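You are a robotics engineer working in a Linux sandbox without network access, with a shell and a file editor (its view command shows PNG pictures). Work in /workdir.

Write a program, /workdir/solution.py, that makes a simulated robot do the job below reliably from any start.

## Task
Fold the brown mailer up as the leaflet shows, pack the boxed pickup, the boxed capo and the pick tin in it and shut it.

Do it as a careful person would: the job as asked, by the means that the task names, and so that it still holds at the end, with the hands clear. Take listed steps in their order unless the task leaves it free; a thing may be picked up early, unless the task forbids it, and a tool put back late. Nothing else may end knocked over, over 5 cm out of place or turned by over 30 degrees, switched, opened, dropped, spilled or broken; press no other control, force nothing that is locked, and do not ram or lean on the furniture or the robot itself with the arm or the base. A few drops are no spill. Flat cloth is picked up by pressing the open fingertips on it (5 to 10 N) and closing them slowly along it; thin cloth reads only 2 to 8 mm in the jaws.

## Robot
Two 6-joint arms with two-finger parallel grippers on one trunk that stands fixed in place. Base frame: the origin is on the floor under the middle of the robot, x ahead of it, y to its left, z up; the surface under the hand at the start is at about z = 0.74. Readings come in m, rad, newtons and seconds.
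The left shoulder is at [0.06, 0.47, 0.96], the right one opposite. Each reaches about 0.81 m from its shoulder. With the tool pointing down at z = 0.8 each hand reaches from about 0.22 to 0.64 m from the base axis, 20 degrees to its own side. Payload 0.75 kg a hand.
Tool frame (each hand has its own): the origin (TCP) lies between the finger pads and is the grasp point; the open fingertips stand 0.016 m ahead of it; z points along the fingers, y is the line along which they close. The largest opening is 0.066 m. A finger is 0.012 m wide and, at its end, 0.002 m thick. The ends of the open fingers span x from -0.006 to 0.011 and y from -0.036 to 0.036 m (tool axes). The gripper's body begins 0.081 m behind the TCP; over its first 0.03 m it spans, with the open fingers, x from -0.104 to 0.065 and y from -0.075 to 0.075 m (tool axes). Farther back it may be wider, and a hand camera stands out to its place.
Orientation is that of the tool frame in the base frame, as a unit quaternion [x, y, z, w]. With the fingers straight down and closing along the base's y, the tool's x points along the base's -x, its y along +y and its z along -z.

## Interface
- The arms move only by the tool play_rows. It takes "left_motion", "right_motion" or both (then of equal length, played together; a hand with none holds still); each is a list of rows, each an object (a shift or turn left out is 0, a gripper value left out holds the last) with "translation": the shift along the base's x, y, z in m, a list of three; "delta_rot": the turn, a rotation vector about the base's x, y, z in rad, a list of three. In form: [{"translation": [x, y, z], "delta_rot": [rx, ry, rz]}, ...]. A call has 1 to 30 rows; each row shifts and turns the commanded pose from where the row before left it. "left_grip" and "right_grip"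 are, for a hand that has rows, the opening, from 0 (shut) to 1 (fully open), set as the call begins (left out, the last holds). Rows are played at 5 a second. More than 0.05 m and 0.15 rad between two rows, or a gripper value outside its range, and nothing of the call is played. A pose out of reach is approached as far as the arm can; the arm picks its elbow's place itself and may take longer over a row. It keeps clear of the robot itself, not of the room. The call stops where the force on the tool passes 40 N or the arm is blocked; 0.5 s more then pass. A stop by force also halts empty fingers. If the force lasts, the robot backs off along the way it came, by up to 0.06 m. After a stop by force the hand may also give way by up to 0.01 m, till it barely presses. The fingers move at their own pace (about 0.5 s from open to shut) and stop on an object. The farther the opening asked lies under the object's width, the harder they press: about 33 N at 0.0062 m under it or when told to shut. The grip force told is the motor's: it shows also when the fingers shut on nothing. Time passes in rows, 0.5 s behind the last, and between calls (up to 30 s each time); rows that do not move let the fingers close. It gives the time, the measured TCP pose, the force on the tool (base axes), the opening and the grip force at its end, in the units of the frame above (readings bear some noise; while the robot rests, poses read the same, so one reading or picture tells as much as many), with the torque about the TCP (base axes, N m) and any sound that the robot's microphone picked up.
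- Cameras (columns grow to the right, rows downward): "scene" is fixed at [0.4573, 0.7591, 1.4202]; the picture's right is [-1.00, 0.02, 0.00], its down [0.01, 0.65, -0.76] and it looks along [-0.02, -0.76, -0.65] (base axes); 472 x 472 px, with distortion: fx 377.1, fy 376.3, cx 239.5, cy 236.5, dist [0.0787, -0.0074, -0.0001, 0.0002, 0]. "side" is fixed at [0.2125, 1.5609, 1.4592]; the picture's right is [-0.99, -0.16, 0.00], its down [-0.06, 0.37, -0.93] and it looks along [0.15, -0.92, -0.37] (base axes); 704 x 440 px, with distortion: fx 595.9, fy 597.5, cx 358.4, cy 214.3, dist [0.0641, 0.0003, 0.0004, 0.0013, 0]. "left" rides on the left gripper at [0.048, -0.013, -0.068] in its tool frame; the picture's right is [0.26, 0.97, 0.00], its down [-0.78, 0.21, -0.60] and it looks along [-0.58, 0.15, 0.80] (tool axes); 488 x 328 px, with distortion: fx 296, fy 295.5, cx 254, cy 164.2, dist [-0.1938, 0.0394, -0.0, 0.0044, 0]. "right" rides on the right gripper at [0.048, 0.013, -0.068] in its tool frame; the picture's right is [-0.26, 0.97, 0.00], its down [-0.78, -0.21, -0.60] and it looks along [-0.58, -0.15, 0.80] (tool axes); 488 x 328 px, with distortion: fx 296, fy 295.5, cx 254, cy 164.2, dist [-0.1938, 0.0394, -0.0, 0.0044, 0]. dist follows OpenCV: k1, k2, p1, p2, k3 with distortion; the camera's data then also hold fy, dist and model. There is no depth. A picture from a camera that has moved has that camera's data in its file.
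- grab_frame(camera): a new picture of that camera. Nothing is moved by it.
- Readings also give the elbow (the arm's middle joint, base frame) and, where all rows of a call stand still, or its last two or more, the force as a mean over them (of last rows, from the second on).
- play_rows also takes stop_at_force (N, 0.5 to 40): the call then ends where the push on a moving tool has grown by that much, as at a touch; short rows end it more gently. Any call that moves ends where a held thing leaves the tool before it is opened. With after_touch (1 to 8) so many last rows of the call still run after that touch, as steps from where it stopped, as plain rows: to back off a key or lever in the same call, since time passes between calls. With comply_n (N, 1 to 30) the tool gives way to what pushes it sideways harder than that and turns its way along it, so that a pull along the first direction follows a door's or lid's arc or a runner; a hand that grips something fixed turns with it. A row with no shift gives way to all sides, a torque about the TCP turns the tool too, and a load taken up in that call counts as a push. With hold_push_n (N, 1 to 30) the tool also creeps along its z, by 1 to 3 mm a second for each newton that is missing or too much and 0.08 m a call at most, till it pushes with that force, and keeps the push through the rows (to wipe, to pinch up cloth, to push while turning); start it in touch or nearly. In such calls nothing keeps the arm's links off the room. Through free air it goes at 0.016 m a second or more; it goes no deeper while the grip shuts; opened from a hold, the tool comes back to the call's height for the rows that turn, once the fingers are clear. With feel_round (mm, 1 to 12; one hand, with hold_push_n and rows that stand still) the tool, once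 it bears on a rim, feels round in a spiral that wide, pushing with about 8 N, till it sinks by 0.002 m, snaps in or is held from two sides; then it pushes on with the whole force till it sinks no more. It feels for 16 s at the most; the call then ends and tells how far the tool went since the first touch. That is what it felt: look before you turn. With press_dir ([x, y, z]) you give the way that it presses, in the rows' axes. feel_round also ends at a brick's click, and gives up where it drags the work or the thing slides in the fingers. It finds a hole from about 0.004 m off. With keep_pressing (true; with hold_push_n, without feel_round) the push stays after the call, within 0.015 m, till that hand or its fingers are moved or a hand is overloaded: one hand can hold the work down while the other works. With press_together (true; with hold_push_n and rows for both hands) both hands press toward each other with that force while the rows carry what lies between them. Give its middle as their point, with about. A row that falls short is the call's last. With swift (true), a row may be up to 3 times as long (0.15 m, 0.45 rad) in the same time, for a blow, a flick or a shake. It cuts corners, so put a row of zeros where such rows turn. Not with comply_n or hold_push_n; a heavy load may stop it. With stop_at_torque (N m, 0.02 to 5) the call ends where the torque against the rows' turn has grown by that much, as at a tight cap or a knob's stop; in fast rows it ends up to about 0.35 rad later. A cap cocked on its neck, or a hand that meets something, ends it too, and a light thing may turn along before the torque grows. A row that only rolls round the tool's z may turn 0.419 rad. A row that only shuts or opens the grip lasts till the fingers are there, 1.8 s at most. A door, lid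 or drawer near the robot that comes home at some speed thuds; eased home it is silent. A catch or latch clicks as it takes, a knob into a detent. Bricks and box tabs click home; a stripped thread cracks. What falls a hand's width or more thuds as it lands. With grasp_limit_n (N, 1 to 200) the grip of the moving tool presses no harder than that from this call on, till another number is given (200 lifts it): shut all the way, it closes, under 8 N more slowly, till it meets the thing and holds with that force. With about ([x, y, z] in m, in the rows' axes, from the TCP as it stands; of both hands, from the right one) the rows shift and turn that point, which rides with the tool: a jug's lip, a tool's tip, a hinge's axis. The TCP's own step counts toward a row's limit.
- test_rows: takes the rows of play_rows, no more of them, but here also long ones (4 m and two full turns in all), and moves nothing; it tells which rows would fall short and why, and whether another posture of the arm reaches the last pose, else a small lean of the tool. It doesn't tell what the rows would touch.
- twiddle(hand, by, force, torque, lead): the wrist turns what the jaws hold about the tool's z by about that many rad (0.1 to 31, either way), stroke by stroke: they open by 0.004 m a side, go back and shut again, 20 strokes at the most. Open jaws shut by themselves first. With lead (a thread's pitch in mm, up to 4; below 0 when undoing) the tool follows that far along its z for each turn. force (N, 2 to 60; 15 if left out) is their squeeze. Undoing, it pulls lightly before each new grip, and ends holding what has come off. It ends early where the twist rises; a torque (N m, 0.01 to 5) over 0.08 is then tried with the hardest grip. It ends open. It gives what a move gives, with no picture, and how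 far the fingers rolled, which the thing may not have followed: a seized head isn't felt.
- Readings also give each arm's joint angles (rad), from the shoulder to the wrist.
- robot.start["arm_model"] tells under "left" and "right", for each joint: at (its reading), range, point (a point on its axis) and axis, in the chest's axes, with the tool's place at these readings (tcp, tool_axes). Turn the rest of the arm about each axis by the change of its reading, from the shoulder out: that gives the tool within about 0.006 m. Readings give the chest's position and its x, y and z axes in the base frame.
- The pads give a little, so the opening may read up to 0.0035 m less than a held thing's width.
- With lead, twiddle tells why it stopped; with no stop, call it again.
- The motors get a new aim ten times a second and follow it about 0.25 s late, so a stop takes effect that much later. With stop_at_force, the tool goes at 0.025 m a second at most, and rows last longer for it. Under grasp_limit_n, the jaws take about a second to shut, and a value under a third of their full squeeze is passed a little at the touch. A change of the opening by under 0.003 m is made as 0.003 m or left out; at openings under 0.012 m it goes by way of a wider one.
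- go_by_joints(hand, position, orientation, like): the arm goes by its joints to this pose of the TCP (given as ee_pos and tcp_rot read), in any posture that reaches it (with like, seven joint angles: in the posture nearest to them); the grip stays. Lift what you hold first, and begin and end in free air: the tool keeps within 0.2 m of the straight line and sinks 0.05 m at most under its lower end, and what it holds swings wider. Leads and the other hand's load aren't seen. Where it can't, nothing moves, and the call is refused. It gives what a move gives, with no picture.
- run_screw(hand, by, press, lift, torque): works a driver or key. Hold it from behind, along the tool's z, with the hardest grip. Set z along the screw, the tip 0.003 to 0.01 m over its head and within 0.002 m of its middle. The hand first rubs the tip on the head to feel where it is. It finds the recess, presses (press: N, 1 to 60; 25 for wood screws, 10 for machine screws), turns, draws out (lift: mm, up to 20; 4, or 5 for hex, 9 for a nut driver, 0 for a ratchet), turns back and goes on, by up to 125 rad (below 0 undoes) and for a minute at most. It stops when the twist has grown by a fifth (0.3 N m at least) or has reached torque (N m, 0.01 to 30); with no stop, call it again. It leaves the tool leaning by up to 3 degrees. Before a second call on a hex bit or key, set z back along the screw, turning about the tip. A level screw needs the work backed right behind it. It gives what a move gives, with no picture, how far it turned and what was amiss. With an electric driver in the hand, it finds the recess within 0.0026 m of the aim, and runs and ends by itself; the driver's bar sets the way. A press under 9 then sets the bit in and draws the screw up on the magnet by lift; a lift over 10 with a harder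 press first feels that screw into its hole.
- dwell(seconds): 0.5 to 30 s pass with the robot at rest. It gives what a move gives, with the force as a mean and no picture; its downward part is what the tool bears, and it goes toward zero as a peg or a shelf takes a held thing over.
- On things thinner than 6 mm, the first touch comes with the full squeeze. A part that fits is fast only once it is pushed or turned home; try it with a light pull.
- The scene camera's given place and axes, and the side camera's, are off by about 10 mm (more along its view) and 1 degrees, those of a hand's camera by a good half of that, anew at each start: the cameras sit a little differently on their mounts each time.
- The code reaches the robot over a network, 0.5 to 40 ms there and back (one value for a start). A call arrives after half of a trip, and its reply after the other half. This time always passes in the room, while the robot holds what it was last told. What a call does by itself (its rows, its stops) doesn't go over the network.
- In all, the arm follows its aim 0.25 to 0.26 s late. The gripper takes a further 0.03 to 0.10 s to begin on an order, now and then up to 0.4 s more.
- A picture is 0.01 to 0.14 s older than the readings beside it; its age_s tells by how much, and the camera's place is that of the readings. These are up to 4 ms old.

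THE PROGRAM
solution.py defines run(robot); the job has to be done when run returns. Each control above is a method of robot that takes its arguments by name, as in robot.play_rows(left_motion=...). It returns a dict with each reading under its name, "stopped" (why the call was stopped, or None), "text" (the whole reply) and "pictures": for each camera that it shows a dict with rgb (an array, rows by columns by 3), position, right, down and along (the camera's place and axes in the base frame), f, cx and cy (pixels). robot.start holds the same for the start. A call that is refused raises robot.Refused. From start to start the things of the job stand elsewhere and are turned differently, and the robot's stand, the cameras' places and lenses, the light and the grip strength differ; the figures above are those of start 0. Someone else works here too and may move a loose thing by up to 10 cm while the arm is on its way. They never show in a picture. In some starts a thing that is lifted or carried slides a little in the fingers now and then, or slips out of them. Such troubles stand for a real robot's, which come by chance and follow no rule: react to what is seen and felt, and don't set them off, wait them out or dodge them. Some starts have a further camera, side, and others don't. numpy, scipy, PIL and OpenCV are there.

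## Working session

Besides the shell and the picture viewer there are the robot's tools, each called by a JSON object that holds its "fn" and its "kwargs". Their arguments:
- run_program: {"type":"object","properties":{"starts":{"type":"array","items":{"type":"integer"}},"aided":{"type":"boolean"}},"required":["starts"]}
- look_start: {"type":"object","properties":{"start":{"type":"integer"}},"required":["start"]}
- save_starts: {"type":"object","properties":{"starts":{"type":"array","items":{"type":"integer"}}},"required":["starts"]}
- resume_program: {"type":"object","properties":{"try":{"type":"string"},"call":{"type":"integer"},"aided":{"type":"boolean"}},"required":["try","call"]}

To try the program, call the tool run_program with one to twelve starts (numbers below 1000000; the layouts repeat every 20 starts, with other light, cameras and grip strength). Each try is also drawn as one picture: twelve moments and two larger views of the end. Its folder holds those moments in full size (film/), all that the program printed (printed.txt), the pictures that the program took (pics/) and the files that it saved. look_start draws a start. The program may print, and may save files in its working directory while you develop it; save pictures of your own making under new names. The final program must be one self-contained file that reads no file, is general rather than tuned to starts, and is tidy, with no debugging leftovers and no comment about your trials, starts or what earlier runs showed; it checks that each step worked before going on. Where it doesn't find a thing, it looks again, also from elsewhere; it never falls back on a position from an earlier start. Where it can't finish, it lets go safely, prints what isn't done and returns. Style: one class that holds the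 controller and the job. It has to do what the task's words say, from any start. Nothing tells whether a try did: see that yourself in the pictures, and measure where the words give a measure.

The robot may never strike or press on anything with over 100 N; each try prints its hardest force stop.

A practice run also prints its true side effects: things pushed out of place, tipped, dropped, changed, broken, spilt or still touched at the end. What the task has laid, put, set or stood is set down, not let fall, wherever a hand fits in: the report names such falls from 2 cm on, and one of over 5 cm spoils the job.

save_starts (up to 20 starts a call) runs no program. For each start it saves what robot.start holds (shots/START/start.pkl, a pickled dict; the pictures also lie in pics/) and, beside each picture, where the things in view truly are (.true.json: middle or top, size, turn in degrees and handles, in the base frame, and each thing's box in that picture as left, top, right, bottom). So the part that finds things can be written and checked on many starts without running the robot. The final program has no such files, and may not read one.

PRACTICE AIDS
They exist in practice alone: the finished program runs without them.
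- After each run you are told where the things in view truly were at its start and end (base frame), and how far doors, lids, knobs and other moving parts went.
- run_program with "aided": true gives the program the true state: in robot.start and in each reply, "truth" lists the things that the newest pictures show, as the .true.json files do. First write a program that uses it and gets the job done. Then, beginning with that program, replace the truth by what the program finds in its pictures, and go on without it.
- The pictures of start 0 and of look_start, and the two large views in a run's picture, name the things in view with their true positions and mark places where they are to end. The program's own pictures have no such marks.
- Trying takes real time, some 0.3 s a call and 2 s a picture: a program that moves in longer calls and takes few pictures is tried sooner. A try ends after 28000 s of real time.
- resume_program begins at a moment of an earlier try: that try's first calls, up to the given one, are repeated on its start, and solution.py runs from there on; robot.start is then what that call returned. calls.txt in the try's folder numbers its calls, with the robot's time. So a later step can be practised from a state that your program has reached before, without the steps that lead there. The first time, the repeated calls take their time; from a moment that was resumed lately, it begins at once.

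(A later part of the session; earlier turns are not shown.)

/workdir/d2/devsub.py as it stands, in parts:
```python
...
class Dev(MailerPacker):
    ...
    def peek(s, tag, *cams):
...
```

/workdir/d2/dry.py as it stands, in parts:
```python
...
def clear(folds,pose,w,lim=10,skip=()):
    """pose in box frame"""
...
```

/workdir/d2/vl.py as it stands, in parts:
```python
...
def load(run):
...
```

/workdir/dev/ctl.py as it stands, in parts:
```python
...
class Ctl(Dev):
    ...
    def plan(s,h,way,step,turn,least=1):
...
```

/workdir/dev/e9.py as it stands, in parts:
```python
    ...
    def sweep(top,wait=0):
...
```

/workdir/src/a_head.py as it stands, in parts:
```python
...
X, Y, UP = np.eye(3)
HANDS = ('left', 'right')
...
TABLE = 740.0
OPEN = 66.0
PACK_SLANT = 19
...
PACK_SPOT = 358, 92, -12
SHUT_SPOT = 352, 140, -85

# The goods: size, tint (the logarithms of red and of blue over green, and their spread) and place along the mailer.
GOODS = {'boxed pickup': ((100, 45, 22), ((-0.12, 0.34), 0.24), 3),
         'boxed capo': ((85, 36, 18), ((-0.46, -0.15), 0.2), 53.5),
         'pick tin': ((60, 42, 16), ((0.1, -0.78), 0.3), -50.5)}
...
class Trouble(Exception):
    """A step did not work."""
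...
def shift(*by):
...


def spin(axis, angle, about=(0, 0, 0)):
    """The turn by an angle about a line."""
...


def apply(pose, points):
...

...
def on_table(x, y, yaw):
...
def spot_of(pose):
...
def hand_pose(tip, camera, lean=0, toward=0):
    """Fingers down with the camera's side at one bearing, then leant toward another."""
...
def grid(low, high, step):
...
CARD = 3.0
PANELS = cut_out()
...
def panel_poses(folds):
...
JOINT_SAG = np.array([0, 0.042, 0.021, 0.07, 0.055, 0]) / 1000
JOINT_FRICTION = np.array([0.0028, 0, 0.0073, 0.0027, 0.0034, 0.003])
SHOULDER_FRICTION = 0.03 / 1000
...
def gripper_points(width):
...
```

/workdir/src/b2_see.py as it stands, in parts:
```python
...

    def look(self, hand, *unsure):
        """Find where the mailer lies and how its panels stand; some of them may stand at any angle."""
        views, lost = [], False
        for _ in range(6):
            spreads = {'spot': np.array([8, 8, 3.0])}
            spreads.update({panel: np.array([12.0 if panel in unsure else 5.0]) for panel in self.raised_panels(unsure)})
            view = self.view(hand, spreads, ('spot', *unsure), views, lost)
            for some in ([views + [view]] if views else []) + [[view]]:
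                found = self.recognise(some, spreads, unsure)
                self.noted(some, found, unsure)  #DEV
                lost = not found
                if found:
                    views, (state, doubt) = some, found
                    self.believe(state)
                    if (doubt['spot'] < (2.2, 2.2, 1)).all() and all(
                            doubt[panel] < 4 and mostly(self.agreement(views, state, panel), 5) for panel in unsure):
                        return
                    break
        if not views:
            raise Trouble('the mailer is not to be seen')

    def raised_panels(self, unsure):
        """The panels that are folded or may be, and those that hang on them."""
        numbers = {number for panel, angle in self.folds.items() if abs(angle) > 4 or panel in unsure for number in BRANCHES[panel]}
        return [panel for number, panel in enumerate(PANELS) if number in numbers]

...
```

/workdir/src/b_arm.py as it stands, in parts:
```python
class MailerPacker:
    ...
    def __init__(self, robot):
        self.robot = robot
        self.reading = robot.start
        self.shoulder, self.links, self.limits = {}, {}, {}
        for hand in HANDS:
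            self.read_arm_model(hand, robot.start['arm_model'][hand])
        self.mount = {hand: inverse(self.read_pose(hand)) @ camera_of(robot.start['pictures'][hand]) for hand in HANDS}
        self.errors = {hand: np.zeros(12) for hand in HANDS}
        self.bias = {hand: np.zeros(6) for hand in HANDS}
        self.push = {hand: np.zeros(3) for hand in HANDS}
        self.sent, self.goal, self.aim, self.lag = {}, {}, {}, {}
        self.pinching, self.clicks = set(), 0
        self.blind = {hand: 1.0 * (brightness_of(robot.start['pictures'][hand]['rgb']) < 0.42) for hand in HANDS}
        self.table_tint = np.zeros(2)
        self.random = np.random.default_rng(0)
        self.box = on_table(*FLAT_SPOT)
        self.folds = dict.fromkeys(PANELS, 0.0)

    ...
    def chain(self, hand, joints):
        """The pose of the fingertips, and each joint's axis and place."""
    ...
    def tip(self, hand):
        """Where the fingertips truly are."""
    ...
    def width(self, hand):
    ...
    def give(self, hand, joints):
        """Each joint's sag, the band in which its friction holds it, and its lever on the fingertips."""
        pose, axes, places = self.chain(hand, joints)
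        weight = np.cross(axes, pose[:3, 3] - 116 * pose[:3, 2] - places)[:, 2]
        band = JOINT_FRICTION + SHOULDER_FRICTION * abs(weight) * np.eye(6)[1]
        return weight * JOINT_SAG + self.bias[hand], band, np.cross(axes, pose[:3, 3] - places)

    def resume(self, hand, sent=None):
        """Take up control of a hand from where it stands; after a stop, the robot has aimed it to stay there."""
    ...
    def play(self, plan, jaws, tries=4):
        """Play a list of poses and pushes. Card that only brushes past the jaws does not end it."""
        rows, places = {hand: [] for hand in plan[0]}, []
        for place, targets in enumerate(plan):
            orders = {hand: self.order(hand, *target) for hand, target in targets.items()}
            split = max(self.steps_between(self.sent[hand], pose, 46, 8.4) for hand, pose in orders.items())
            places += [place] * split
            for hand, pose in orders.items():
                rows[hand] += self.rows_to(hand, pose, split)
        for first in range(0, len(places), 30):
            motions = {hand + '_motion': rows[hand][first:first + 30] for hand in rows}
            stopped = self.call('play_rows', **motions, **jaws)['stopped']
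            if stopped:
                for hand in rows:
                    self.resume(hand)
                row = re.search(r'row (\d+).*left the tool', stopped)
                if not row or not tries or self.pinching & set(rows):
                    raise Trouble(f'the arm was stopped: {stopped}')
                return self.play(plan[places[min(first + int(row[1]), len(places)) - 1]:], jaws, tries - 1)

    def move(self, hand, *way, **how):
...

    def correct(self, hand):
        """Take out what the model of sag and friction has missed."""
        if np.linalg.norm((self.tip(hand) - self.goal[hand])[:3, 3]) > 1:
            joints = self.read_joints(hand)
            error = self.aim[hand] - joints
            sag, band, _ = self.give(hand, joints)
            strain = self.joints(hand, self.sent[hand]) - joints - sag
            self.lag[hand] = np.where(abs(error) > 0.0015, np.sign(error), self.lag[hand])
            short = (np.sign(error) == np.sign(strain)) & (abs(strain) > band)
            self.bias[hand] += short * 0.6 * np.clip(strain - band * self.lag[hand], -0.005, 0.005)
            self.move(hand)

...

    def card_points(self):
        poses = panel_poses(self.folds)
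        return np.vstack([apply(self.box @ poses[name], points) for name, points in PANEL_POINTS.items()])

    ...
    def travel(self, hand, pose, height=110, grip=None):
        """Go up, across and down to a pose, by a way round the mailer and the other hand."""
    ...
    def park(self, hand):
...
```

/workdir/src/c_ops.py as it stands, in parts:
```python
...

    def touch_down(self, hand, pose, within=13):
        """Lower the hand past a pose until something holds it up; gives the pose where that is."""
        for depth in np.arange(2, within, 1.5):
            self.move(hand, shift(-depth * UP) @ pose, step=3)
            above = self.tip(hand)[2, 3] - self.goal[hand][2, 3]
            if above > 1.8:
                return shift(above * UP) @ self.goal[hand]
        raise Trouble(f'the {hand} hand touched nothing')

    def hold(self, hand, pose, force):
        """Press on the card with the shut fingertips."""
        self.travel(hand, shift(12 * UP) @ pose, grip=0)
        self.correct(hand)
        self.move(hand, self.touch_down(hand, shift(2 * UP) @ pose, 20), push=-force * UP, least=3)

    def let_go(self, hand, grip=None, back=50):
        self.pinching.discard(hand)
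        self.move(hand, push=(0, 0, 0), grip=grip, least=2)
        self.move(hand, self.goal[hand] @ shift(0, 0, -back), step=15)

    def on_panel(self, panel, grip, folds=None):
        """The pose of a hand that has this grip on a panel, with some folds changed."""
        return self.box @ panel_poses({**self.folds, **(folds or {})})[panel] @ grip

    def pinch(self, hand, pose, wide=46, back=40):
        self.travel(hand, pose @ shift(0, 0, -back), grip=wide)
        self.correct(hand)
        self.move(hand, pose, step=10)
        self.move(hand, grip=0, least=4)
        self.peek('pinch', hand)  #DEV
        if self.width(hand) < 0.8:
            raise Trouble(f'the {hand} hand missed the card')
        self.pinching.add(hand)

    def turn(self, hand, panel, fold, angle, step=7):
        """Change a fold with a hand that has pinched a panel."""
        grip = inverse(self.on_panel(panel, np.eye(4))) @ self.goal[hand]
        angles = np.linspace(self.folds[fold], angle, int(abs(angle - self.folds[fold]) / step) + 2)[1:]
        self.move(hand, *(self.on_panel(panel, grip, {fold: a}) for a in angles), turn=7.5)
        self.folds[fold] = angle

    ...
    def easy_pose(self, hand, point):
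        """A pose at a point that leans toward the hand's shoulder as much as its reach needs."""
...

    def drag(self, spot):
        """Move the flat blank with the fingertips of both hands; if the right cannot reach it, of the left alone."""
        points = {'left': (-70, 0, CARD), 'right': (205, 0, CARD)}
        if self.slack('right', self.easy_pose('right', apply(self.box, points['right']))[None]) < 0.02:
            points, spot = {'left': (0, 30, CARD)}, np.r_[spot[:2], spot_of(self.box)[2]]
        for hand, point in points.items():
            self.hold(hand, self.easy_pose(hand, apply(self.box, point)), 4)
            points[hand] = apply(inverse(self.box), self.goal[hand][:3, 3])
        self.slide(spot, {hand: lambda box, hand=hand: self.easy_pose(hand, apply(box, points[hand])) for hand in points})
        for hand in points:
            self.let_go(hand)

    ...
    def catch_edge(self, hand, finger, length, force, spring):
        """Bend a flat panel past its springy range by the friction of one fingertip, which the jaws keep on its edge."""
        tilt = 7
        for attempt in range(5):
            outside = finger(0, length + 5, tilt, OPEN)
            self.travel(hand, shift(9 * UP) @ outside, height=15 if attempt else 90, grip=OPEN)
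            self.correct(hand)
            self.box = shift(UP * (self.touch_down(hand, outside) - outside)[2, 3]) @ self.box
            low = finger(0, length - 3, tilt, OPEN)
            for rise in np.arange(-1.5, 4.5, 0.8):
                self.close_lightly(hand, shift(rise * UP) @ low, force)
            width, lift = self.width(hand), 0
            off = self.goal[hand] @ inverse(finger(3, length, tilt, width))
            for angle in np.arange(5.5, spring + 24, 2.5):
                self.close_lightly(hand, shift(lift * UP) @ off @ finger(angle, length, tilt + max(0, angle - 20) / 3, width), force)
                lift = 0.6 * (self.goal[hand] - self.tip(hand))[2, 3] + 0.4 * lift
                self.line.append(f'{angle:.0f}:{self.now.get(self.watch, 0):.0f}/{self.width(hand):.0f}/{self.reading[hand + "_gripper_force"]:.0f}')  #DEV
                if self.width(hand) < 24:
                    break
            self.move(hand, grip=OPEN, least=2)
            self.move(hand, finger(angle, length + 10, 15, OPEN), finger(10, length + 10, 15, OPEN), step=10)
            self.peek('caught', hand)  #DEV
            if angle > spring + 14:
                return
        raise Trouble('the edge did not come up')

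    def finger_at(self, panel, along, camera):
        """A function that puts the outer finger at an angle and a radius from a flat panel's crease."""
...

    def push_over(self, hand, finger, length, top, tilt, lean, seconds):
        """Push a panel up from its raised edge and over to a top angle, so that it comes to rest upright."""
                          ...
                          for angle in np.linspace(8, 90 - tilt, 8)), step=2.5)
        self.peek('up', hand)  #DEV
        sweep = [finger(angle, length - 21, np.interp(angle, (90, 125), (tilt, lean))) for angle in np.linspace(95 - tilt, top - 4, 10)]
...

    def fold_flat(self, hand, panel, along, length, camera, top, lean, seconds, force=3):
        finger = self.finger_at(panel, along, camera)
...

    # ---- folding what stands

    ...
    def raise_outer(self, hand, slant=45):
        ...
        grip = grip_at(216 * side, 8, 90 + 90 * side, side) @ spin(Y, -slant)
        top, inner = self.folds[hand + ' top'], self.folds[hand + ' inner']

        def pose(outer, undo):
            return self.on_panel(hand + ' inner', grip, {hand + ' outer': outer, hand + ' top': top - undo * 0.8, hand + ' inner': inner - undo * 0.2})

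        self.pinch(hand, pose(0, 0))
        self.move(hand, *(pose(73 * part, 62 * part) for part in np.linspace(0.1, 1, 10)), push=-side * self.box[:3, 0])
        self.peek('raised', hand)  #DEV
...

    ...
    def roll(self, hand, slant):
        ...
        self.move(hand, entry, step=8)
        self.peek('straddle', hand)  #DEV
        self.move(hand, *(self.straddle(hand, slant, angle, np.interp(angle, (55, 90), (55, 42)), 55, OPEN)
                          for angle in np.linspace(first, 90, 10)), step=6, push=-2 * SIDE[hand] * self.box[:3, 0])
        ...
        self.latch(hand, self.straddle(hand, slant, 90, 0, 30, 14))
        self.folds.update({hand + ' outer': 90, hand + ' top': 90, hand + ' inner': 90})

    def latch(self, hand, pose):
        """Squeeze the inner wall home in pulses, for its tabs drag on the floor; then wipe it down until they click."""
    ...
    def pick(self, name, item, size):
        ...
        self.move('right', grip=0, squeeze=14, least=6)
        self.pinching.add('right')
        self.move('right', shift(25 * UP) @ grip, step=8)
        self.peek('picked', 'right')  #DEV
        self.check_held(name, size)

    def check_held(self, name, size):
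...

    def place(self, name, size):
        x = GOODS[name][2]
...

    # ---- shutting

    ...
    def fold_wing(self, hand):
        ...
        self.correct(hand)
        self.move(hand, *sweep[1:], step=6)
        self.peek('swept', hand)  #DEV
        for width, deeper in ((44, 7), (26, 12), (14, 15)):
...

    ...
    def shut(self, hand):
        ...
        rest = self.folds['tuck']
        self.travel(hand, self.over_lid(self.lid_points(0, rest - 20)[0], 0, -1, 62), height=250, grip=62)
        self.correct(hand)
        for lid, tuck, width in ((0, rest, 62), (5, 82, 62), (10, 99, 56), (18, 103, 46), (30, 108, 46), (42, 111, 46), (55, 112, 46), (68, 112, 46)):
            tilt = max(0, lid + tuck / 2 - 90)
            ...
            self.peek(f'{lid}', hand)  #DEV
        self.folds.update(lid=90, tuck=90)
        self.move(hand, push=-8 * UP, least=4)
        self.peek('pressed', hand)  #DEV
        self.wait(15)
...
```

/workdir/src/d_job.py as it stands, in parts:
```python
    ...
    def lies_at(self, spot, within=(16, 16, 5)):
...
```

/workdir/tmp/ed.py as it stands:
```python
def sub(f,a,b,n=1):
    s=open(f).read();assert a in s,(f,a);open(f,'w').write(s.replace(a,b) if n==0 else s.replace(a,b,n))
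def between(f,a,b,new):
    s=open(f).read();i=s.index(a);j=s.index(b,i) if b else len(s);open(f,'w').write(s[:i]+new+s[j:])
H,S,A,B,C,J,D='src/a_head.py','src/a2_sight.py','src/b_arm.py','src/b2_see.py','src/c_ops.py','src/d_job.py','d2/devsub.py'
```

```bash
cd /workdir; cat > tmp/id1.py <<'E'
import sys;sys.path.insert(0,'/workdir/d2')
from vl import *
P,_=load('065_start133')
def levers(h,q):
    pose,axes,places=P.chain(h,q)
    pts=[pose[:3,3]-116*pose[:3,2],places[2],places[4],pose[:3,3]-116*pose[:3,2]+50*pose[:3,0]]
    return np.array([np.cross(axes,p-places)[:,2] for p in pts]),np.cross(axes,pose[:3,3]-places)
D={}
for r in sorted(glob.glob('/workdir/runs/066_*')):
    R=pickle.load(open(r+'/id.pkl','rb'))
    for h in HANDS:
        S=[x for x in R if x[0]==h and x[1]<2]
        d=np.array([x[2]-x[3] for x in S]);q=np.array([x[3] for x in S]);lag=np.array([x[4] for x in S]);t=np.array([x[5] for x in S])
        W=np.array([levers(h,x)[0] for x in q]);J=np.array([levers(h,x)[1] for x in q]);D[r[-3:],h]=d,q,lag,t,W,J
        w=W[:,0];band=JOINT_FRICTION+SHOULDER_FRICTION*abs(w)*np.eye(6)[1];res=d-w*JOINT_SAG-band*lag
        e=np.einsum('nj,njk->nk',res,J)
        print(r[-3:],h,'old res mean',res.mean(0)*1e3,'sd',res.std(0)*1e3,'tip rms',np.sqrt((e**2).mean(0)))
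pickle.dump(D,open('/workdir/tmp/id.pkl','wb'))
for j in range(6):
    print('joint',j)
    for k,(d,q,lag,t,W,J) in D.items():
        m=abs(lag[:,j])>.99
        A=np.c_[np.ones(len(d)),lag[:,j],W[:,0,j]/1e3,lag[:,j]*abs(W[:,0,j])/1e3,(t-t.mean())/100]
        if j==1:A=np.c_[A,W[:,1,j]/1e3]
        if j>2:A=np.c_[A,(W[:,3,j]-W[:,0,j])/1e3]
        c=np.linalg.lstsq(A[m],d[m,j],rcond=None)[0];print('  ',*k,c*1e3,'rms %.2f'%(1e3*(d[m,j]-A[m]@c).std()),m.sum())
E
python3 tmp/id1.py
```

```text
104 left old res mean [-1.4  0.8 -0.7 -0.4 -0.2 -0.4] sd [2.6 3.2 4.  3.2 4.2 4.7] tip rms [0.7 1.  0.6]
104 right old res mean [-0.1  1.1 -3.6 -0.4  1.2  0.8] sd [1.8 3.6 6.6 3.8 5.6 4.6] tip rms [1.  1.  1.4]
107 left old res mean [-1.7  2.3 -3.1 -0.3  0.3 -1.9] sd [2.3 2.6 3.2 3.7 3.9 4.7] tip rms [0.7 1.1 0.5]
107 right old res mean [-0.3  0.4 -2.4 -0.8  0.7  0.6] sd [1.7 3.9 7.  4.2 5.2 4.7] tip rms [1.  0.9 1.2]
109 left old res mean [-1.4  1.2 -2.6 -0.2  1.  -0.9] sd [2.3 2.2 3.  3.9 3.2 5.4] tip rms [0.6 1.  0.6]
109 right old res mean [-0.8  0.3 -2.1  0.9  0.6 -0.2] sd [1.5 3.6 6.1 4.8 4.9 5. ] tip rms [1.  0.7 1.2]
133 left old res mean [-1.1  1.2 -2.2 -0.3  0.7 -1.2] sd [2.5 2.9 3.4 3.7 3.6 4.5] tip rms [0.8 0.9 0.6]
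133 right old res mean [-0.1  1.6 -3.8 -0.2  0.7  0.8] sd [2.  4.  8.6 3.4 6.  4.2] tip rms [1.  1.  1.2]
joint 0
   104 left [-1.4  1.9  0.   0.  -1. ] rms 2.50 74
   104 right [-0.   2.5  0.   0.   0.7] rms 1.79 75
   107 left [-1.7  2.8  0.   0.  -1.7] rms 2.16 74
   107 right [-0.2  2.4  0.   0.   0.5] rms 1.64 75
   109 left [-1.4  2.7  0.   0.  -1.4] rms 2.17 74
   109 right [-0.7  2.3  0.   0.   0.2] rms 1.45 75
   133 left [-1.   2.9  0.   0.   0.2] rms 2.54 74
   133 right [0.  2.3 0.  0.  0.7] rms 1.97 75
joint 1
   104 left [-2.3  0.9 25.  28.1  1.5 27.2] rms 3.05 75
   104 right [-7.1 -1.4  3.1 32.8 -1.4 56.8] rms 3.47 76
   107 left [-4.   1.8 12.3 27.   2.  40.2] rms 2.36 75
   107 right [ 9.6 11.3 49.6  8.5  1.8 21.1] rms 3.47 76
   109 left [-6.   1.5 14.2 27.9  1.2 25.9] rms 1.85 75
   109 right [-15.    5.4 -21.5  18.6  -3.2  82.9] rms 3.11 76
   133 left [-3.2  2.  25.9 25.9  2.1 12.1] rms 2.71 75
   133 right [-6.5  3.7 10.6 23.2  1.2 39. ] rms 3.93 76
joint 2
   104 left [-3.1  7.9 11.1 -3.6 -1. ] rms 3.95 77
   104 right [20.9  2.3 99.2 23.1  1.4] rms 6.00 76
   107 left [-7.7  3.8  2.1 16.7 -0.8] rms 3.02 77
   107 right [-29.7   8.  -65.4  -2.1  -5.5] rms 6.62 76
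   109 left [-1.   2.9 27.  17.8 -0.7] rms 2.92 77
   109 right [15.4 -1.  76.9 27.2  4.5] rms 5.81 76
   133 left [-1.9  7.  22.2  3.9 -1.4] rms 3.29 77
   133 right [-5.   2.8 16.8 20.8 -2.8] rms 8.38 76
joint 3
   104 left [-0.4  2.8 78.9 14.3  0.3 39.8] rms 3.00 76
   104 right [  0.5   2.9  -0.2   7.7  -0.3 -28.1] rms 3.53 74
   107 left [-0.1  4.4 79.7 -9.8  1.3 -3.6] rms 3.28 76
   107 right [  0.4   2.2 -26.3  53.4  -2.9 -31. ] rms 3.57 74
   109 left [-0.3  3.6 43.9 10.7  0.5 -2.4] rms 3.77 77
   109 right [  2.1   3.8  51.4   2.8   1.7 -50.7] rms 4.51 73
   133 left [-0.3  3.7 47.3 31.2  0.1  2.5] rms 3.39 77
   133 right [-0.8  3.1 73.1 -7.6 -3.  29.7] rms 3.25 73
joint 4
   104 left [-2.2  2.5 53.3  8.2  5.2 86.2] rms 3.30 75
   104 right [ -2.1   4.4 -51.1   2.5   0.8  32.8] rms 5.03 77
   107 left [ -1.1   4.6  79.4 -35.9   3.1  61. ] rms 3.53 75
   107 right [  1.9   3.4  52.2  23.4   1.5 -43. ] rms 4.99 77
   109 left [  0.5   5.2  74.8 -50.2   1.7  19.7] rms 2.86 75
   109 right [-1.2  3.7 37.3 34.2  0.3 44.1] rms 4.60 77
   133 left [  0.1   3.2  61.4 -29.5   2.8  23. ] rms 3.34 75
   133 right [ 0.   3.4 35.7 61.6  2.5  9. ] rms 5.55 77
joint 5
   104 left [  -1.2    2.8   -6.4  305.9   -2.6 -128.9] rms 4.35 77
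   104 right [   0.1    3.1    4.9 1035.4    0.3   98.7] rms 4.32 77
   107 left [   -2.5     4.8    -3.6 -1919.6    -2.9   -71.1] rms 4.26 77
   107 right [ -0.4   2.2   5.6 531.    2.2 112.7] rms 4.34 77
   109 left [  -1.1    3.7   -1.2 -802.    -2.   -24.2] rms 5.30 77
   109 right [  -0.5    2.7    2.4 1552.1   -0.4   47.4] rms 4.90 77
   133 left [  -1.1    3.     0.8 1768.7    0.1   15.9] rms 4.40 77
   133 right [   1.1    2.7   -2.4 1408.7    3.1  -48. ] rms 3.89 77
```

```bash
cd /workdir; cat > tmp/id2.py <<'E'
import sys;sys.path.insert(0,'/workdir/d2')
from vl import *
np.set_printoptions(precision=2)
P,_=load('065_start133');D=pickle.load(open('/workdir/tmp/id.pkl','rb'));E={}
for k,(d,q,lag,t,W,J) in D.items():
    w=W[:,0];band=JOINT_FRICTION+SHOULDER_FRICTION*abs(w)*np.eye(6)[1];aim=q+d-w*JOINT_SAG-band*lag
    e=np.array([(P.chain(k[1],a)[0]-P.chain(k[1],b)[0])[:3,3] for a,b in zip(q,aim)]);E[k]=e
    n=len(e)//3*3;e3=e[:n].reshape(-1,3,3)
    print(*k,'mean0',e3[:,0].mean(0),'sd0',e3[:,0].std(0),'mean1',e3[:,1:].mean((0,1)),'sd1',e3[:,1:].std((0,1)),'max',abs(e).max(0),'corr',np.array([np.corrcoef(e3[:,0,i],e3[:,1,i])[0,1] for i in range(3)]))
for h in HANDS:print(h,[np.corrcoef(E['104',h][:,i],E['133',h][:,i])[0,1].round(2) for i in range(3)])
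E
python3 tmp/id2.py
```

```text
104 left mean0 [-0.12  0.53  0.13] sd0 [0.6  0.74 0.55] mean1 [0.15 0.7  0.09] sd1 [0.73 0.68 0.66] max [1.59 2.06 2.08] corr [-0.2   0.27  0.12]
104 right mean0 [-0.57 -0.46 -0.53] sd0 [0.97 0.89 1.35] mean1 [-0.4  -0.5  -0.46] sd1 [0.77 0.81 1.23] max [3.19 2.39 4.21] corr [-0.12  0.4  -0.26]
107 left mean0 [-0.5   0.97  0.11] sd0 [0.42 0.44 0.55] mean1 [-0.41  0.99 -0.07] sd1 [0.57 0.54 0.54] max [1.82 2.44 1.55] corr [ 0.02  0.01 -0.16]
107 right mean0 [-0.62 -0.58 -0.59] sd0 [1.13 0.9  0.88] mean1 [-0.46 -0.23 -0.43] sd1 [0.67 0.72 1.15] max [2.37 2.58 4.19] corr [0.33 0.02 0.12]
109 left mean0 [-0.39  0.8  -0.24] sd0 [0.56 0.5  0.57] mean1 [-0.05  0.76 -0.2 ] sd1 [0.58 0.6  0.53] max [2.06 1.98 1.64] corr [0.36 0.59 0.2 ]
109 right mean0 [-0.81 -0.25 -0.56] sd0 [0.94 0.86 1.38] mean1 [-0.46 -0.19 -0.51] sd1 [0.73 0.62 0.96] max [3.41 2.33 4.19] corr [-0.01  0.34  0.08]
133 left mean0 [-0.27  0.58 -0.02] sd0 [0.8  0.47 0.58] mean1 [-0.11  0.67 -0.14] sd1 [0.75 0.69 0.67] max [1.81 2.42 2.14] corr [0.42 0.29 0.16]
133 right mean0 [-0.63 -0.58 -0.3 ] sd0 [1.19 0.89 1.21] mean1 [-0.36 -0.6  -0.34] sd1 [0.79 0.76 1.2 ] max [3.41 2.27 5.1 ] corr [ 0.37  0.41 -0.02]
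left [np.float64(0.26), np.float64(0.37), np.float64(0.27)]
right [np.float64(0.56), np.float64(0.38), np.float64(0.06)]
```

```bash
cd /workdir; cat d2/dry.py; cat go.sh tmp/f0.py | head -40
```

```text
"""dry run of solution.py's STAGES: reach slack, hand-hand and hand-card clearance"""
import sys,pickle,json,glob,numpy as np,runpy,traceback,cv2,collections
from scipy.spatial import cKDTree
G=runpy.run_path('/workdir/solution.py');globals().update({k:v for k,v in G.items() if k!='__name__'})
MailerPacker.move_hands.__globals__['BEYOND_REACH']=-99
def grid6(a,b,c,d,e,f,s=9):
    return np.stack(np.meshgrid(*[np.linspace(p,q,max(2,int(abs(q-p)/s)+1)) for p,q in((a,b),(c,d),(e,f))]),-1).reshape(-1,3)
_C={}
def parts(w):
    w=round(w/2)*2
    if w not in _C:
        P={}
        for g,n in((1,'f+'),(-1,'f-')):
            P[n]=np.vstack([grid6(-3.5-26.5*min(1,d/64),8.5+18.5*min(1,d/64),g*w/2,g*(w/2+2+min(d,64)*.3),16-d,16-d) for d in np.arange(0,91,6)])
        P['rail']=grid6(-25,25,-76,76,-75,-102);P['cam']=grid6(38,62,-34,34,-68,-92);P['house']=grid6(-115,-25,-30,30,-90,-137);P['wrist']=grid6(-30,30,-35,35,-102,-230,14)
        _C[w]=(np.vstack(list(P.values()))-[2.5,0,16],np.array([k for k,v in P.items() for _ in v]))
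    return _C[w]
def edges(o):
    o=cv2.convexHull(np.array(o,np.float32))[:,0].astype(float);d=np.roll(o,-1,0)-o;n=unit(np.c_[d[:,1],-d[:,0]]);return n,(n*o).sum(1)
ED={k:edges(v[3]) for k,v in PANELS.items()}
def clear(folds,pose,w,lim=10,skip=()):
    """pose in box frame"""
    P,N=parts(w);P=apply(pose,P);out={}
    for n,T in panel_poses(folds).items():
        if n is None or n in skip or (abs(T-np.eye(4)).max()<.02):continue
        Q=apply(inverse(T),P);d=np.hypot(np.maximum(0,(Q[:,:2]@ED[n][0].T-ED[n][1]).max(1)),np.maximum(0,abs(Q[:,2]-1.5)-1.5));i=d.argmin()
        if d[i]<lim:out[N[i]+':'+brief(n)]=round(d[i])
    m=np.char.str_len(N)>2;i=P[m,2].argmin()
    if P[m][i,2]<lim:out[N[m][i]+':table']=round(P[m][i,2])
    return out
def apart(a,wa,b,wb):
    (P,N),(Q,M)=parts(wa),parts(wb);d,i=cKDTree(apply(a,P)).query(apply(b,Q));j=d.argmin();return round(d[j]),str(N[i[j]]),str(M[j])
class Dry(Dev):
    rec=[];w={'left':66,'right':66};quiet=True
    def call(s,control,**k):
        s.n+=1;return {'stopped':None}
    def go_home(s,h):s.goal[h]=s.sent[h]=hand_pose((330,-300*SIDE[h],950),180);s.push[h]=np.zeros(3)
    def tip(s,h):return s.goal[h]
    def width(s,h):return s.w[h]
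    def touch_down(s,h,pose):s.move(h,pose);return pose
    def move_hands(s,ways,**k):
        if k.get('grip') is not None:
            for h in ways:s.w[h]=58 if (k.get('squeeze') or 200)<5 and k['grip']>10 else 42 if k.get('squeeze')==14 else k['grip']
        super().move_hands(ways,**k)
    def order(s,h,pose,push):
        s.goal[h],s.push[h]=pose,push;st=[f for f in traceback.extract_stack() if 'solution' in f.filename]
        s.rec.append(dict(tag=f'{st[0].name}:{st[0].lineno-L0} {st[1].name}'+('~' if any(f.name=='travel' for f in st) else ''),h=h,goal=dict(s.goal),w=dict(s.w),box=s.box,folds=dict(s.folds)));return pose
    def turn(s,hand,panel,grip,fold,angle,step=7):
        for a in np.linspace(s.folds[fold],angle,int(abs(angle-s.folds[fold])/step)+2)[1:]:
            s.folds[fold]=a;s.move(hand,s.on_panel(panel,grip))
    def latch(s,h,p):s.move(h,p,shift(-8*UP)@p,grip=9)
    def peek(s,*a):pass
    def trace(s,*a):pass
    def locate(s,*a):pass
    def check(s,*a):pass
L0=[i for i,l in enumerate(open('/workdir/solution.py')) if l.startswith('RESUME = UNTIL')][0]+1
def fresh(n=13):
    class R:start=pickle.load(open(f'/workdir/shots/{n}/start.pkl','rb'))
    R.start['truth']=[t for f in glob.glob(f'/workdir/shots/{n}/pics/*.true.json') for t in json.load(open(f))['things']]
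    return start_dev(Dry,R)
def report(d,rec,every=2,only=None):
    S=collections.OrderedDict()
    for r in rec:S.setdefault((r['tag'],r['h']),[]).append(r)
    for (tag,h),R in S.items():
        if only and not any(o in tag for o in only):continue
        sl=d.slack(h,np.array([r['goal'][h] for r in R])[:,None]).min();ap=(99,);cl={}
        for r in R[::every]+R[-1:]:
            a,b=r['goal']['left'],r['goal']['right']
            if np.linalg.norm((a-b)[:3,3])<380:ap=min(ap,apart(a,r['w']['left'],b,r['w']['right']))
            if not tag.endswith(('carry','drag')):
              for k,v in clear(r['folds'],inverse(r['box'])@r['goal'][h],r['w'][h]).items():cl[k]=min(v,cl.get(k,99))
        if sl<0 and '-v' in sys.argv:
            p=min((r['goal'][h] for r in R),key=lambda p:d.slack(h,p[None]));c=apply(p,GRIPPER_CORNERS);print('   ',(inverse(R[0]['box'])@p)[:3,3].round(),np.array2string(d.joints(h,p),precision=2),'plat',round(np.maximum(c[:,0]-180,c[:,2]-833).min()))
        if sl<.04 or ap[0]<35 or cl:print(tag,h[0],f'slack {sl:.2f}' if sl<.04 else '',ap if ap[0]<35 else '',' '.join(f'{k}={v}' for k,v in cl.items()))
if __name__=='__main__':
    d,todo=fresh()
    try:
        for f in todo:f(d)
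    except Trouble as e:print('TROUBLE',e,[(f.name,f.lineno-L0) for f in traceback.extract_tb(e.__traceback__)][1:3])
    report(d,d.rec,only=sys.argv[1:]);print('calls',d.n)
# dry-run from the start, then build with RESUME on
j=${J:-j1}
sed -i 's/RESUME=(/RESUME=None and (/' d2/$j.py; sh mk.sh $j; python3 d2/dry.py -v "$@"; sed -i 's/RESUME=None and /RESUME=/' d2/$j.py; sh mk.sh $j
import sys;sys.path.insert(0,'/workdir/d2')
from opt import *
for n in range(20):
    T=[t for f in glob.glob(f'/workdir/shots/{n}/pics/*.true.json') for t in json.load(open(f))['things'] if t['name']=='brown mailer'][0]
    a=np.array([T['centre'][0]*1000,T['centre'][1]*1000,T['yaw']]);b=np.array(FLAT_SPOT)
    S=a+np.linspace(0,1,9)[:,None]*(b-a)
    print(n,a.round(),np.round(BOARD[n]),room(S,{})[n].round())
```

```bash
cd /workdir; python3 - <<'E'
import json,glob
for n in (4,7,9,13):
    for f in sorted(glob.glob(f'/workdir/shots/{n}/pics/*scene*.true.json')):
        print(n,[(t['name'],[round(x*1000) for x in t['centre'][:2]],t.get('yaw')) for t in json.load(open(f))['things'] if t['name'] in('red goods board','brown mailer') or 'leaf' in t['name']])
E
ls shots; ls start0/pics
```

```text
4 [('brown mailer', [401, 320], -100.0), ('red goods board', [396, -128], 154.0)]
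7 [('brown mailer', [291, 181], -77.0), ('red goods board', [387, -156], -51.0)]
9 [('brown mailer', [283, 55], -123.0)]
13 [('brown mailer', [318, 37], -68.0), ('red goods board', [432, -286], -87.0)]
0
1
10
11
12
13
14
15
16
17
18
19
2
3
4
5
6
7
8
9
000_left.json
000_left.png
000_right.json
000_right.png
000_scene.json
000_scene.png
000_side.json
000_side.png
```

View /workdir/runs/065_start133/film.png

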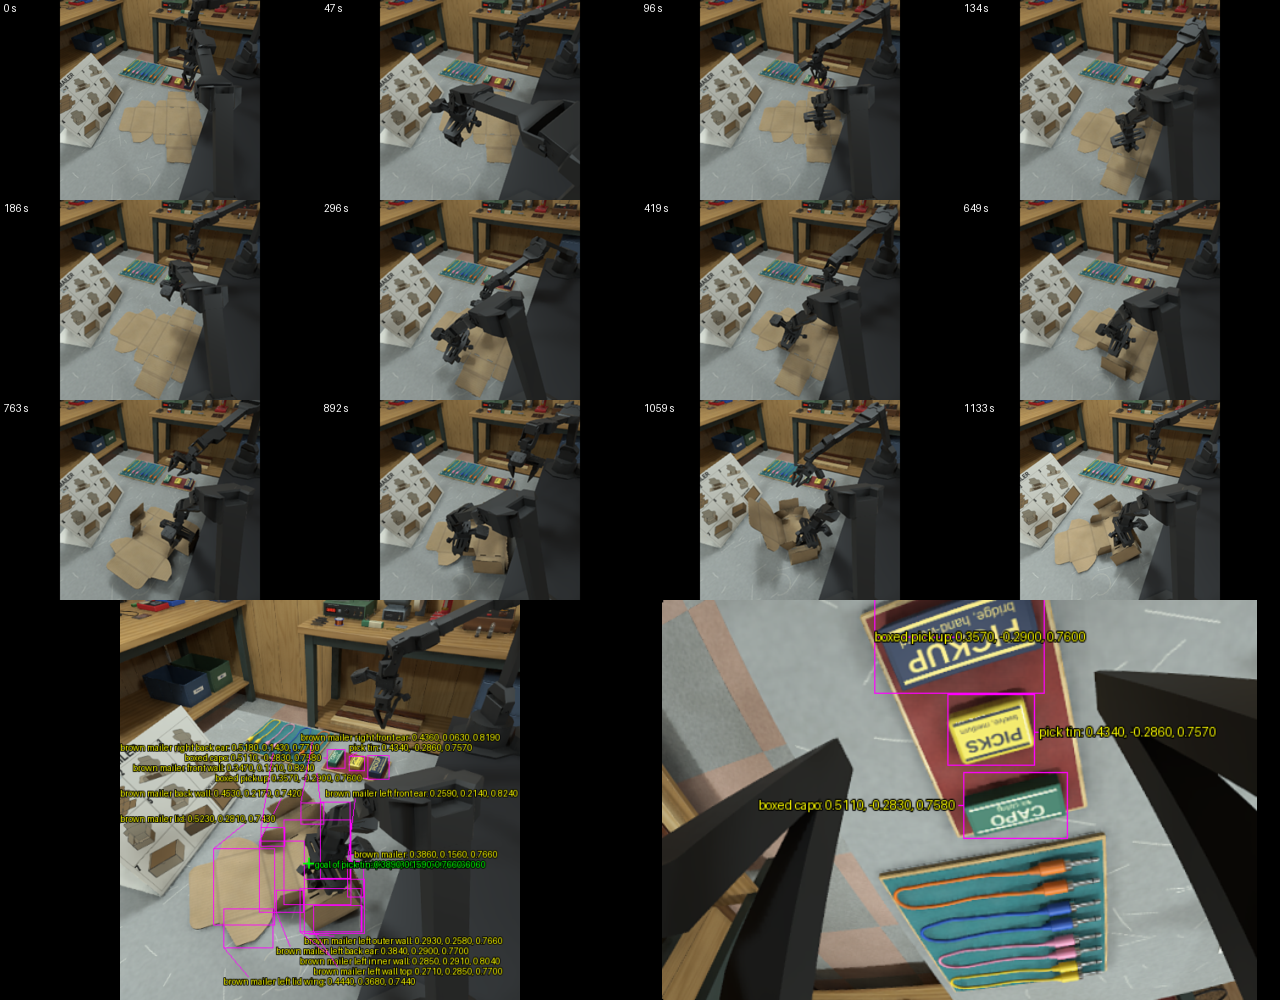

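```bash
cd /workdir; cat > tmp/td.py <<'E'
import sys;sys.path.insert(0,'/workdir/d2')
from vl import *
for run in sys.argv[1:]:
    P,L=load(run);o=[]
    for i,l in enumerate(L[:-1]):
        if 'touch_down' in l['where'] and 'touch_down' not in L[i+1]['where']:
            h=[h for h in HANDS if (l['goal'][h]!=L[i-1]['goal'][h]).any()][0];P.reading=l;P.errors=l['errors'];T=P.tip(h);w=P.width(h)
            pts=apply(T,[(x,s*(w/2+y),0) for x in(-6,6) for s in(-1,1) for y in(0,2)]);ex=0 if 'catch_edge' in l['where'] else 3
            o.append(f"{h[0]}{'c' if ex==0 else 'h'}{np.linalg.norm((T[:3,3]-P.shoulder[h])[:2]):.0f}:{pts[:,2].min()-740-ex:.1f}")
    print(run,' '.join(o))
E
python3 tmp/td.py 065_start104 065_start107 065_start109 065_start133
```

```text
065_start104 lh358:0.4 rh669:-0.5 lh324:0.3 rh573:-1.0 lh325:0.0 rh530:-1.1 rh669:1.7 lc377:-0.2 lh423:-0.5 rc613:0.8 rh649:1.4 lc268:-0.4 lc267:-0.3 lc264:0.0 rh663:35.1 lc269:-0.1 lc268:-0.3 lc269:-0.2 lc268:-0.2 lc268:-0.2
065_start107 lh309:2.3 rh528:0.7 lh320:2.4 rh516:1.0 lh317:2.3 rh511:0.7 rh668:2.9 lc363:1.3 lh411:1.4 rc613:2.1 lh435:10.3 rc603:2.3 rc599:2.3 rc600:2.2 rc600:2.4 rc601:2.2
065_start109 lh495:1.0 lh437:0.7 lh408:0.6 lh401:0.7 lh394:0.5 lh395:0.3 lh396:0.5 lh398:0.6 lh400:0.4 lh393:0.2 lh397:0.3 lh393:0.3
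065_start133 lh431:1.7 rh454:1.2 lh325:0.7 rh492:0.9 rh667:-0.1 lc367:-1.4 lc371:-1.5 lh415:-1.3 rc608:-1.2 rh644:-0.3 lc265:-1.6 lh342:-1.1 rc490:-0.8 lh459:-1.5
```

```bash
cd /workdir; cp -r src src_bak2; cat > tmp/e30.py <<'E'
import re
exec(open('tmp/ed.py').read())
# arm
sub(A,"        self.bias = {hand: np.zeros(6) for hand in HANDS}\n","")
sub(A,"weight * JOINT_SAG + self.bias[hand], band","weight * JOINT_SAG, band")
between(A,"    def correct(self, hand):","    def go_home","")
s=open(C).read();s=re.sub(r" *self\.correct\((hand|'right')\)\n","",s);open(C,'w').write(s)
s=open(J).read();s=re.sub(r" *self\.correct\((hand|'right')\)\n","",s);open(J,'w').write(s)
sub(A,"self.pinching, self.clicks = set(), 0","self.pinching, self.unsure, self.clicks, self.picked_at = set(), set(), 0, None")
sub(A,"""                for hand in rows:
                    self.resume(hand)
""","""                pressing = {hand: (self.goal[hand], self.push[hand]) for hand in HANDS if hand not in rows and self.push[hand].any()}
                for hand in HANDS:
                    self.resume(hand)
""")
sub(A,"""                return self.play(plan[places""","""                for hand, (pose, push) in pressing.items():
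                    self.move(hand, pose, push=push, least=2)
                return self.play(plan[places""")
sub(A,"""    def card_points(self):
        poses = panel_poses(self.folds)
""","""    def card_points(self, **folds):
        poses = panel_poses({**self.folds, **folds})
""")
# looking
sub(B,"""    def look(self, hand, *unsure):
        \"\"\"Find where the mailer lies and how its panels stand; some of them may stand at any angle.\"\"\"
        views, lost = [], False
""","""    def look(self, hand):
        \"\"\"Find where the mailer lies and how its panels stand; those that were worked on may stand at any angle.\"\"\"
        views, lost, unsure = [], False, [panel for panel in PANELS if panel in self.unsure]
""")
sub(B,"""                        return
                    break
        if not views:
            raise Trouble('the mailer is not to be seen')
""","""                        return self.unsure.clear()
                    break
        if not views:
            raise Trouble('the mailer is not to be seen')
        self.unsure.clear()
""")
sub(B,"if number in numbers]","if number in numbers and 'inner' not in panel]")
# ops
between(C,"    def touch_down","    def on_panel",'''    def touch_down(self, hand, pose, within=13):
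        """Lower the hand past a pose until something holds it up; gives the pose where that is."""
        for depth in np.arange(-1, within, 1.3):
            before = self.tip(hand)[2, 3]
            self.move(hand, shift(-depth * UP) @ pose, step=3)
            above = self.tip(hand)[2, 3] - self.goal[hand][2, 3]
            if above > 1.5 and before - self.tip(hand)[2, 3] < 0.6:
                return shift(above * UP) @ self.goal[hand]
        raise Trouble(f'the {hand} hand touched nothing')

    def hold(self, hand, pose, force):
        """Press on the card with the shut fingertips."""
        self.travel(hand, shift(14 * UP) @ pose, grip=0)
        self.move(hand, self.touch_down(hand, shift(UP) @ pose, 20), push=-force * UP, least=3)

    def hold_floor(self, avoid):
        """Press the floor down with the right hand, from the side that leaves most room to some points."""
        ways = grid((0, -20, 0, 0, 0), (50, 30, 330, 45, 330), (25, 25, 30, 15, 30))
        poses = np.array([self.box @ hand_pose((x, y, CARD), *turns) for x, y, *turns in ways])
        slack = self.slack('right', np.stack([poses, shift(40 * UP) @ poses], 1))
        ways, poses, slack = (part[slack > 0.02] for part in (ways, poses, slack))
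        if not len(poses):
            raise Trouble('the right hand cannot reach the floor')
        room = cKDTree(avoid[avoid[:, 2] > TABLE + 12]).query(apply(poses, gripper_points(0)), distance_upper_bound=40)[0].min(1)
        self.hold('right', poses[np.argmax(np.minimum(room, 40) + 80 * np.minimum(slack, 0.2) - ways @ (0.05, -0.05, 0, 0.1, 0))], 10)

    def let_go(self, hand, grip=None, back=50):
        lift = 0 if hand in self.pinching else 8
        self.pinching.discard(hand)
        self.move(hand, shift(lift * UP) @ self.goal[hand], push=(0, 0, 0), grip=grip, least=2)
        self.move(hand, self.goal[hand] @ shift(0, 0, -back), step=15)

''')
sub(C,"""        self.move(hand, *(self.on_panel(panel, grip, {fold: a}) for a in angles), turn=7.5)
""","""        self.unsure.add(fold)
        self.move(hand, *(self.on_panel(panel, grip, {fold: a}) for a in angles), turn=7.5)
""")
between(C,"    def drag(self, spot):","        for hand, point in points.items():",'''    def drag(self, spot):
        """Move the flat blank with the fingertips of both hands; if the right cannot reach it, of the left alone."""
        boxes = on_table(*np.linspace(spot_of(self.box), spot, 3).T)
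        for pair in DRAG_POINTS:
            points = {hand: (*point, CARD) for hand, point in zip(HANDS, pair)}
            if all(self.slack(hand, np.array([self.easy_pose(hand, apply(box, point)) for box in boxes])) > 0.02
                   for hand, point in points.items()):
                break
        else:
            points, spot = {'left': (0, 30, CARD)}, np.r_[spot[:2], spot_of(self.box)[2]]
''')
sub(H,"SHUT_SPOT = 352, 140, -85\n","SHUT_SPOT = 352, 140, -85\nDRAG_POINTS = ((-70, 0), (205, 0)), ((-140, 0), (130, 95)), ((-140, 30), (120, 190)), ((-130, 95), (130, -95))\n")
sub(C,"""        tilt = 7
        for attempt in range(5):
""","""        tilt = 7
        for attempt, force in enumerate(np.add(force, (0, 1, 0.5, 1.5, 0))):
""")
sub(C,"low = finger(0, length - 3, tilt, OPEN)","low = finger(0, length, tilt, OPEN)")
between(C,"    def push_over","        self.peek('up'",'''    def push_over(self, hand, finger, length, top, tilt, lean, seconds, first=8):
        """Push a panel up from its raised edge and over to a top angle, so that it comes to rest upright."""
        self.move(hand, *(finger(angle, length, tilt) @ shift(0, 0, np.interp(angle, (8, 25, 66), (7, 13, 21)))
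                          for angle in np.linspace(first, 90 - tilt, 8)), step=2.5)
''')
between(C,"    def fold_flat","    # ---- folding what stands",'''    def fold_flat(self, hand, panel, along, length, camera, top, lean, seconds, force):
        finger = self.finger_at(panel, along, camera)
        tilt, first = 8 if 'top' in panel else 24, max(self.folds[panel] - 25, 0)
        self.unsure.add(panel)
        if self.folds[panel] < 10:
            self.catch_edge(hand, finger, length, force, 28 if 'top' in panel else 11)
            self.move(hand, finger(5, length + 20, tilt), grip=36, step=8)
        else:
            self.travel(hand, finger(first + 5, length + 20, tilt), grip=36)
        self.move(hand, finger(first + 1.5, length + 5, tilt), step=4)
        self.push_over(hand, finger, length, top, tilt, lean, seconds, first + 8)
        self.folds[panel] = 96 if 'top' in panel else 91

''')
sub(C,"""        top, inner = self.folds[hand + ' top'], self.folds[hand + ' inner']

        def pose(outer, undo):
            return self.on_panel(hand + ' inner', grip, {hand + ' outer': outer, hand + ' top': top - undo * 0.8, hand + ' inner': inner - undo * 0.2})

        self.pinch(hand, pose(0, 0))
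""","""        top = self.folds[hand + ' top']

        def pose(outer, undo):
            return self.on_panel(hand + ' inner', grip, {hand + ' outer': outer, hand + ' top': top - undo})

        self.pinch(hand, pose(0, 0))
        self.unsure |= {hand + ' outer', hand + ' top'}
""")
sub(C,"""        self.peek('straddle', hand)  #DEV
""","""        self.unsure |= {hand + ' outer', hand + ' top'}
        self.peek('straddle', hand)  #DEV
""")
sub(C,"""        self.folds.update({hand + ' outer': 90, hand + ' top': 90, hand + ' inner': 90})
""","""        self.folds.update({hand + ' outer': 90, hand + ' top': 90, hand + ' inner': 90})
        self.unsure -= {hand + ' outer', hand + ' top'}
""")
sub(C,"""        self.pinching.add('right')
        self.move('right', shift(25""","""        self.pinching.add('right')
        self.picked_at = low
        self.move('right', shift(25""")
between(C,"    def place(self, name, size):","    # ---- shutting",'''    def set_down(self, pose):
        """Lower what the right hand holds until it stands, and leave it there."""
        self.move('right', shift(6 * UP) @ pose, step=10)
        self.move('right', self.touch_down('right', pose))
        self.pinching.discard('right')
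        self.picked_at = None
        self.move('right', grip=min(self.width('right') + 8, OPEN), least=2)
        self.peek('placed', 'right')  #DEV
        self.move('right', shift(85 * UP) @ self.goal['right'], step=12)

    def place(self, name, size):
        x = GOODS[name][2]
        grip = shift(x, 2, CARD + 7) @ spin(Y, -x / 7) @ hand_pose((0, 0, 0), 90, PACK_SLANT, -90)
        self.travel('right', shift(85 * UP) @ self.box @ grip, height=115)
        self.check_held(name, size)
        self.look('left')
        self.park('left')
        if not self.lies_at(PACK_SPOT, (25, 25, 8)):
            raise Trouble('the mailer has moved')
        self.move('right', shift(85 * UP) @ self.box @ grip, step=10)
        self.check_held(name, size)
        self.peek('over', 'right')  #DEV
        self.set_down(self.box @ grip)

''')
sub(C,"""        self.move(hand, *sweep[1:], step=6)
""","""        self.unsure.add(hand + ' wing')
        self.move(hand, *sweep[1:], step=6)
""")
sub(C,"""height=250, grip=62)
""","""height=250, grip=62)
        self.unsure |= {'lid', 'tuck'}
""")
sub(C,"""        self.folds.update(lid=90, tuck=90)
""","""        self.folds.update(lid=90, tuck=90)
        self.unsure.discard('tuck')
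""")
E
python3 tmp/e30.py && grep -n "correct" src/*.py
```

```text
(no output)
```

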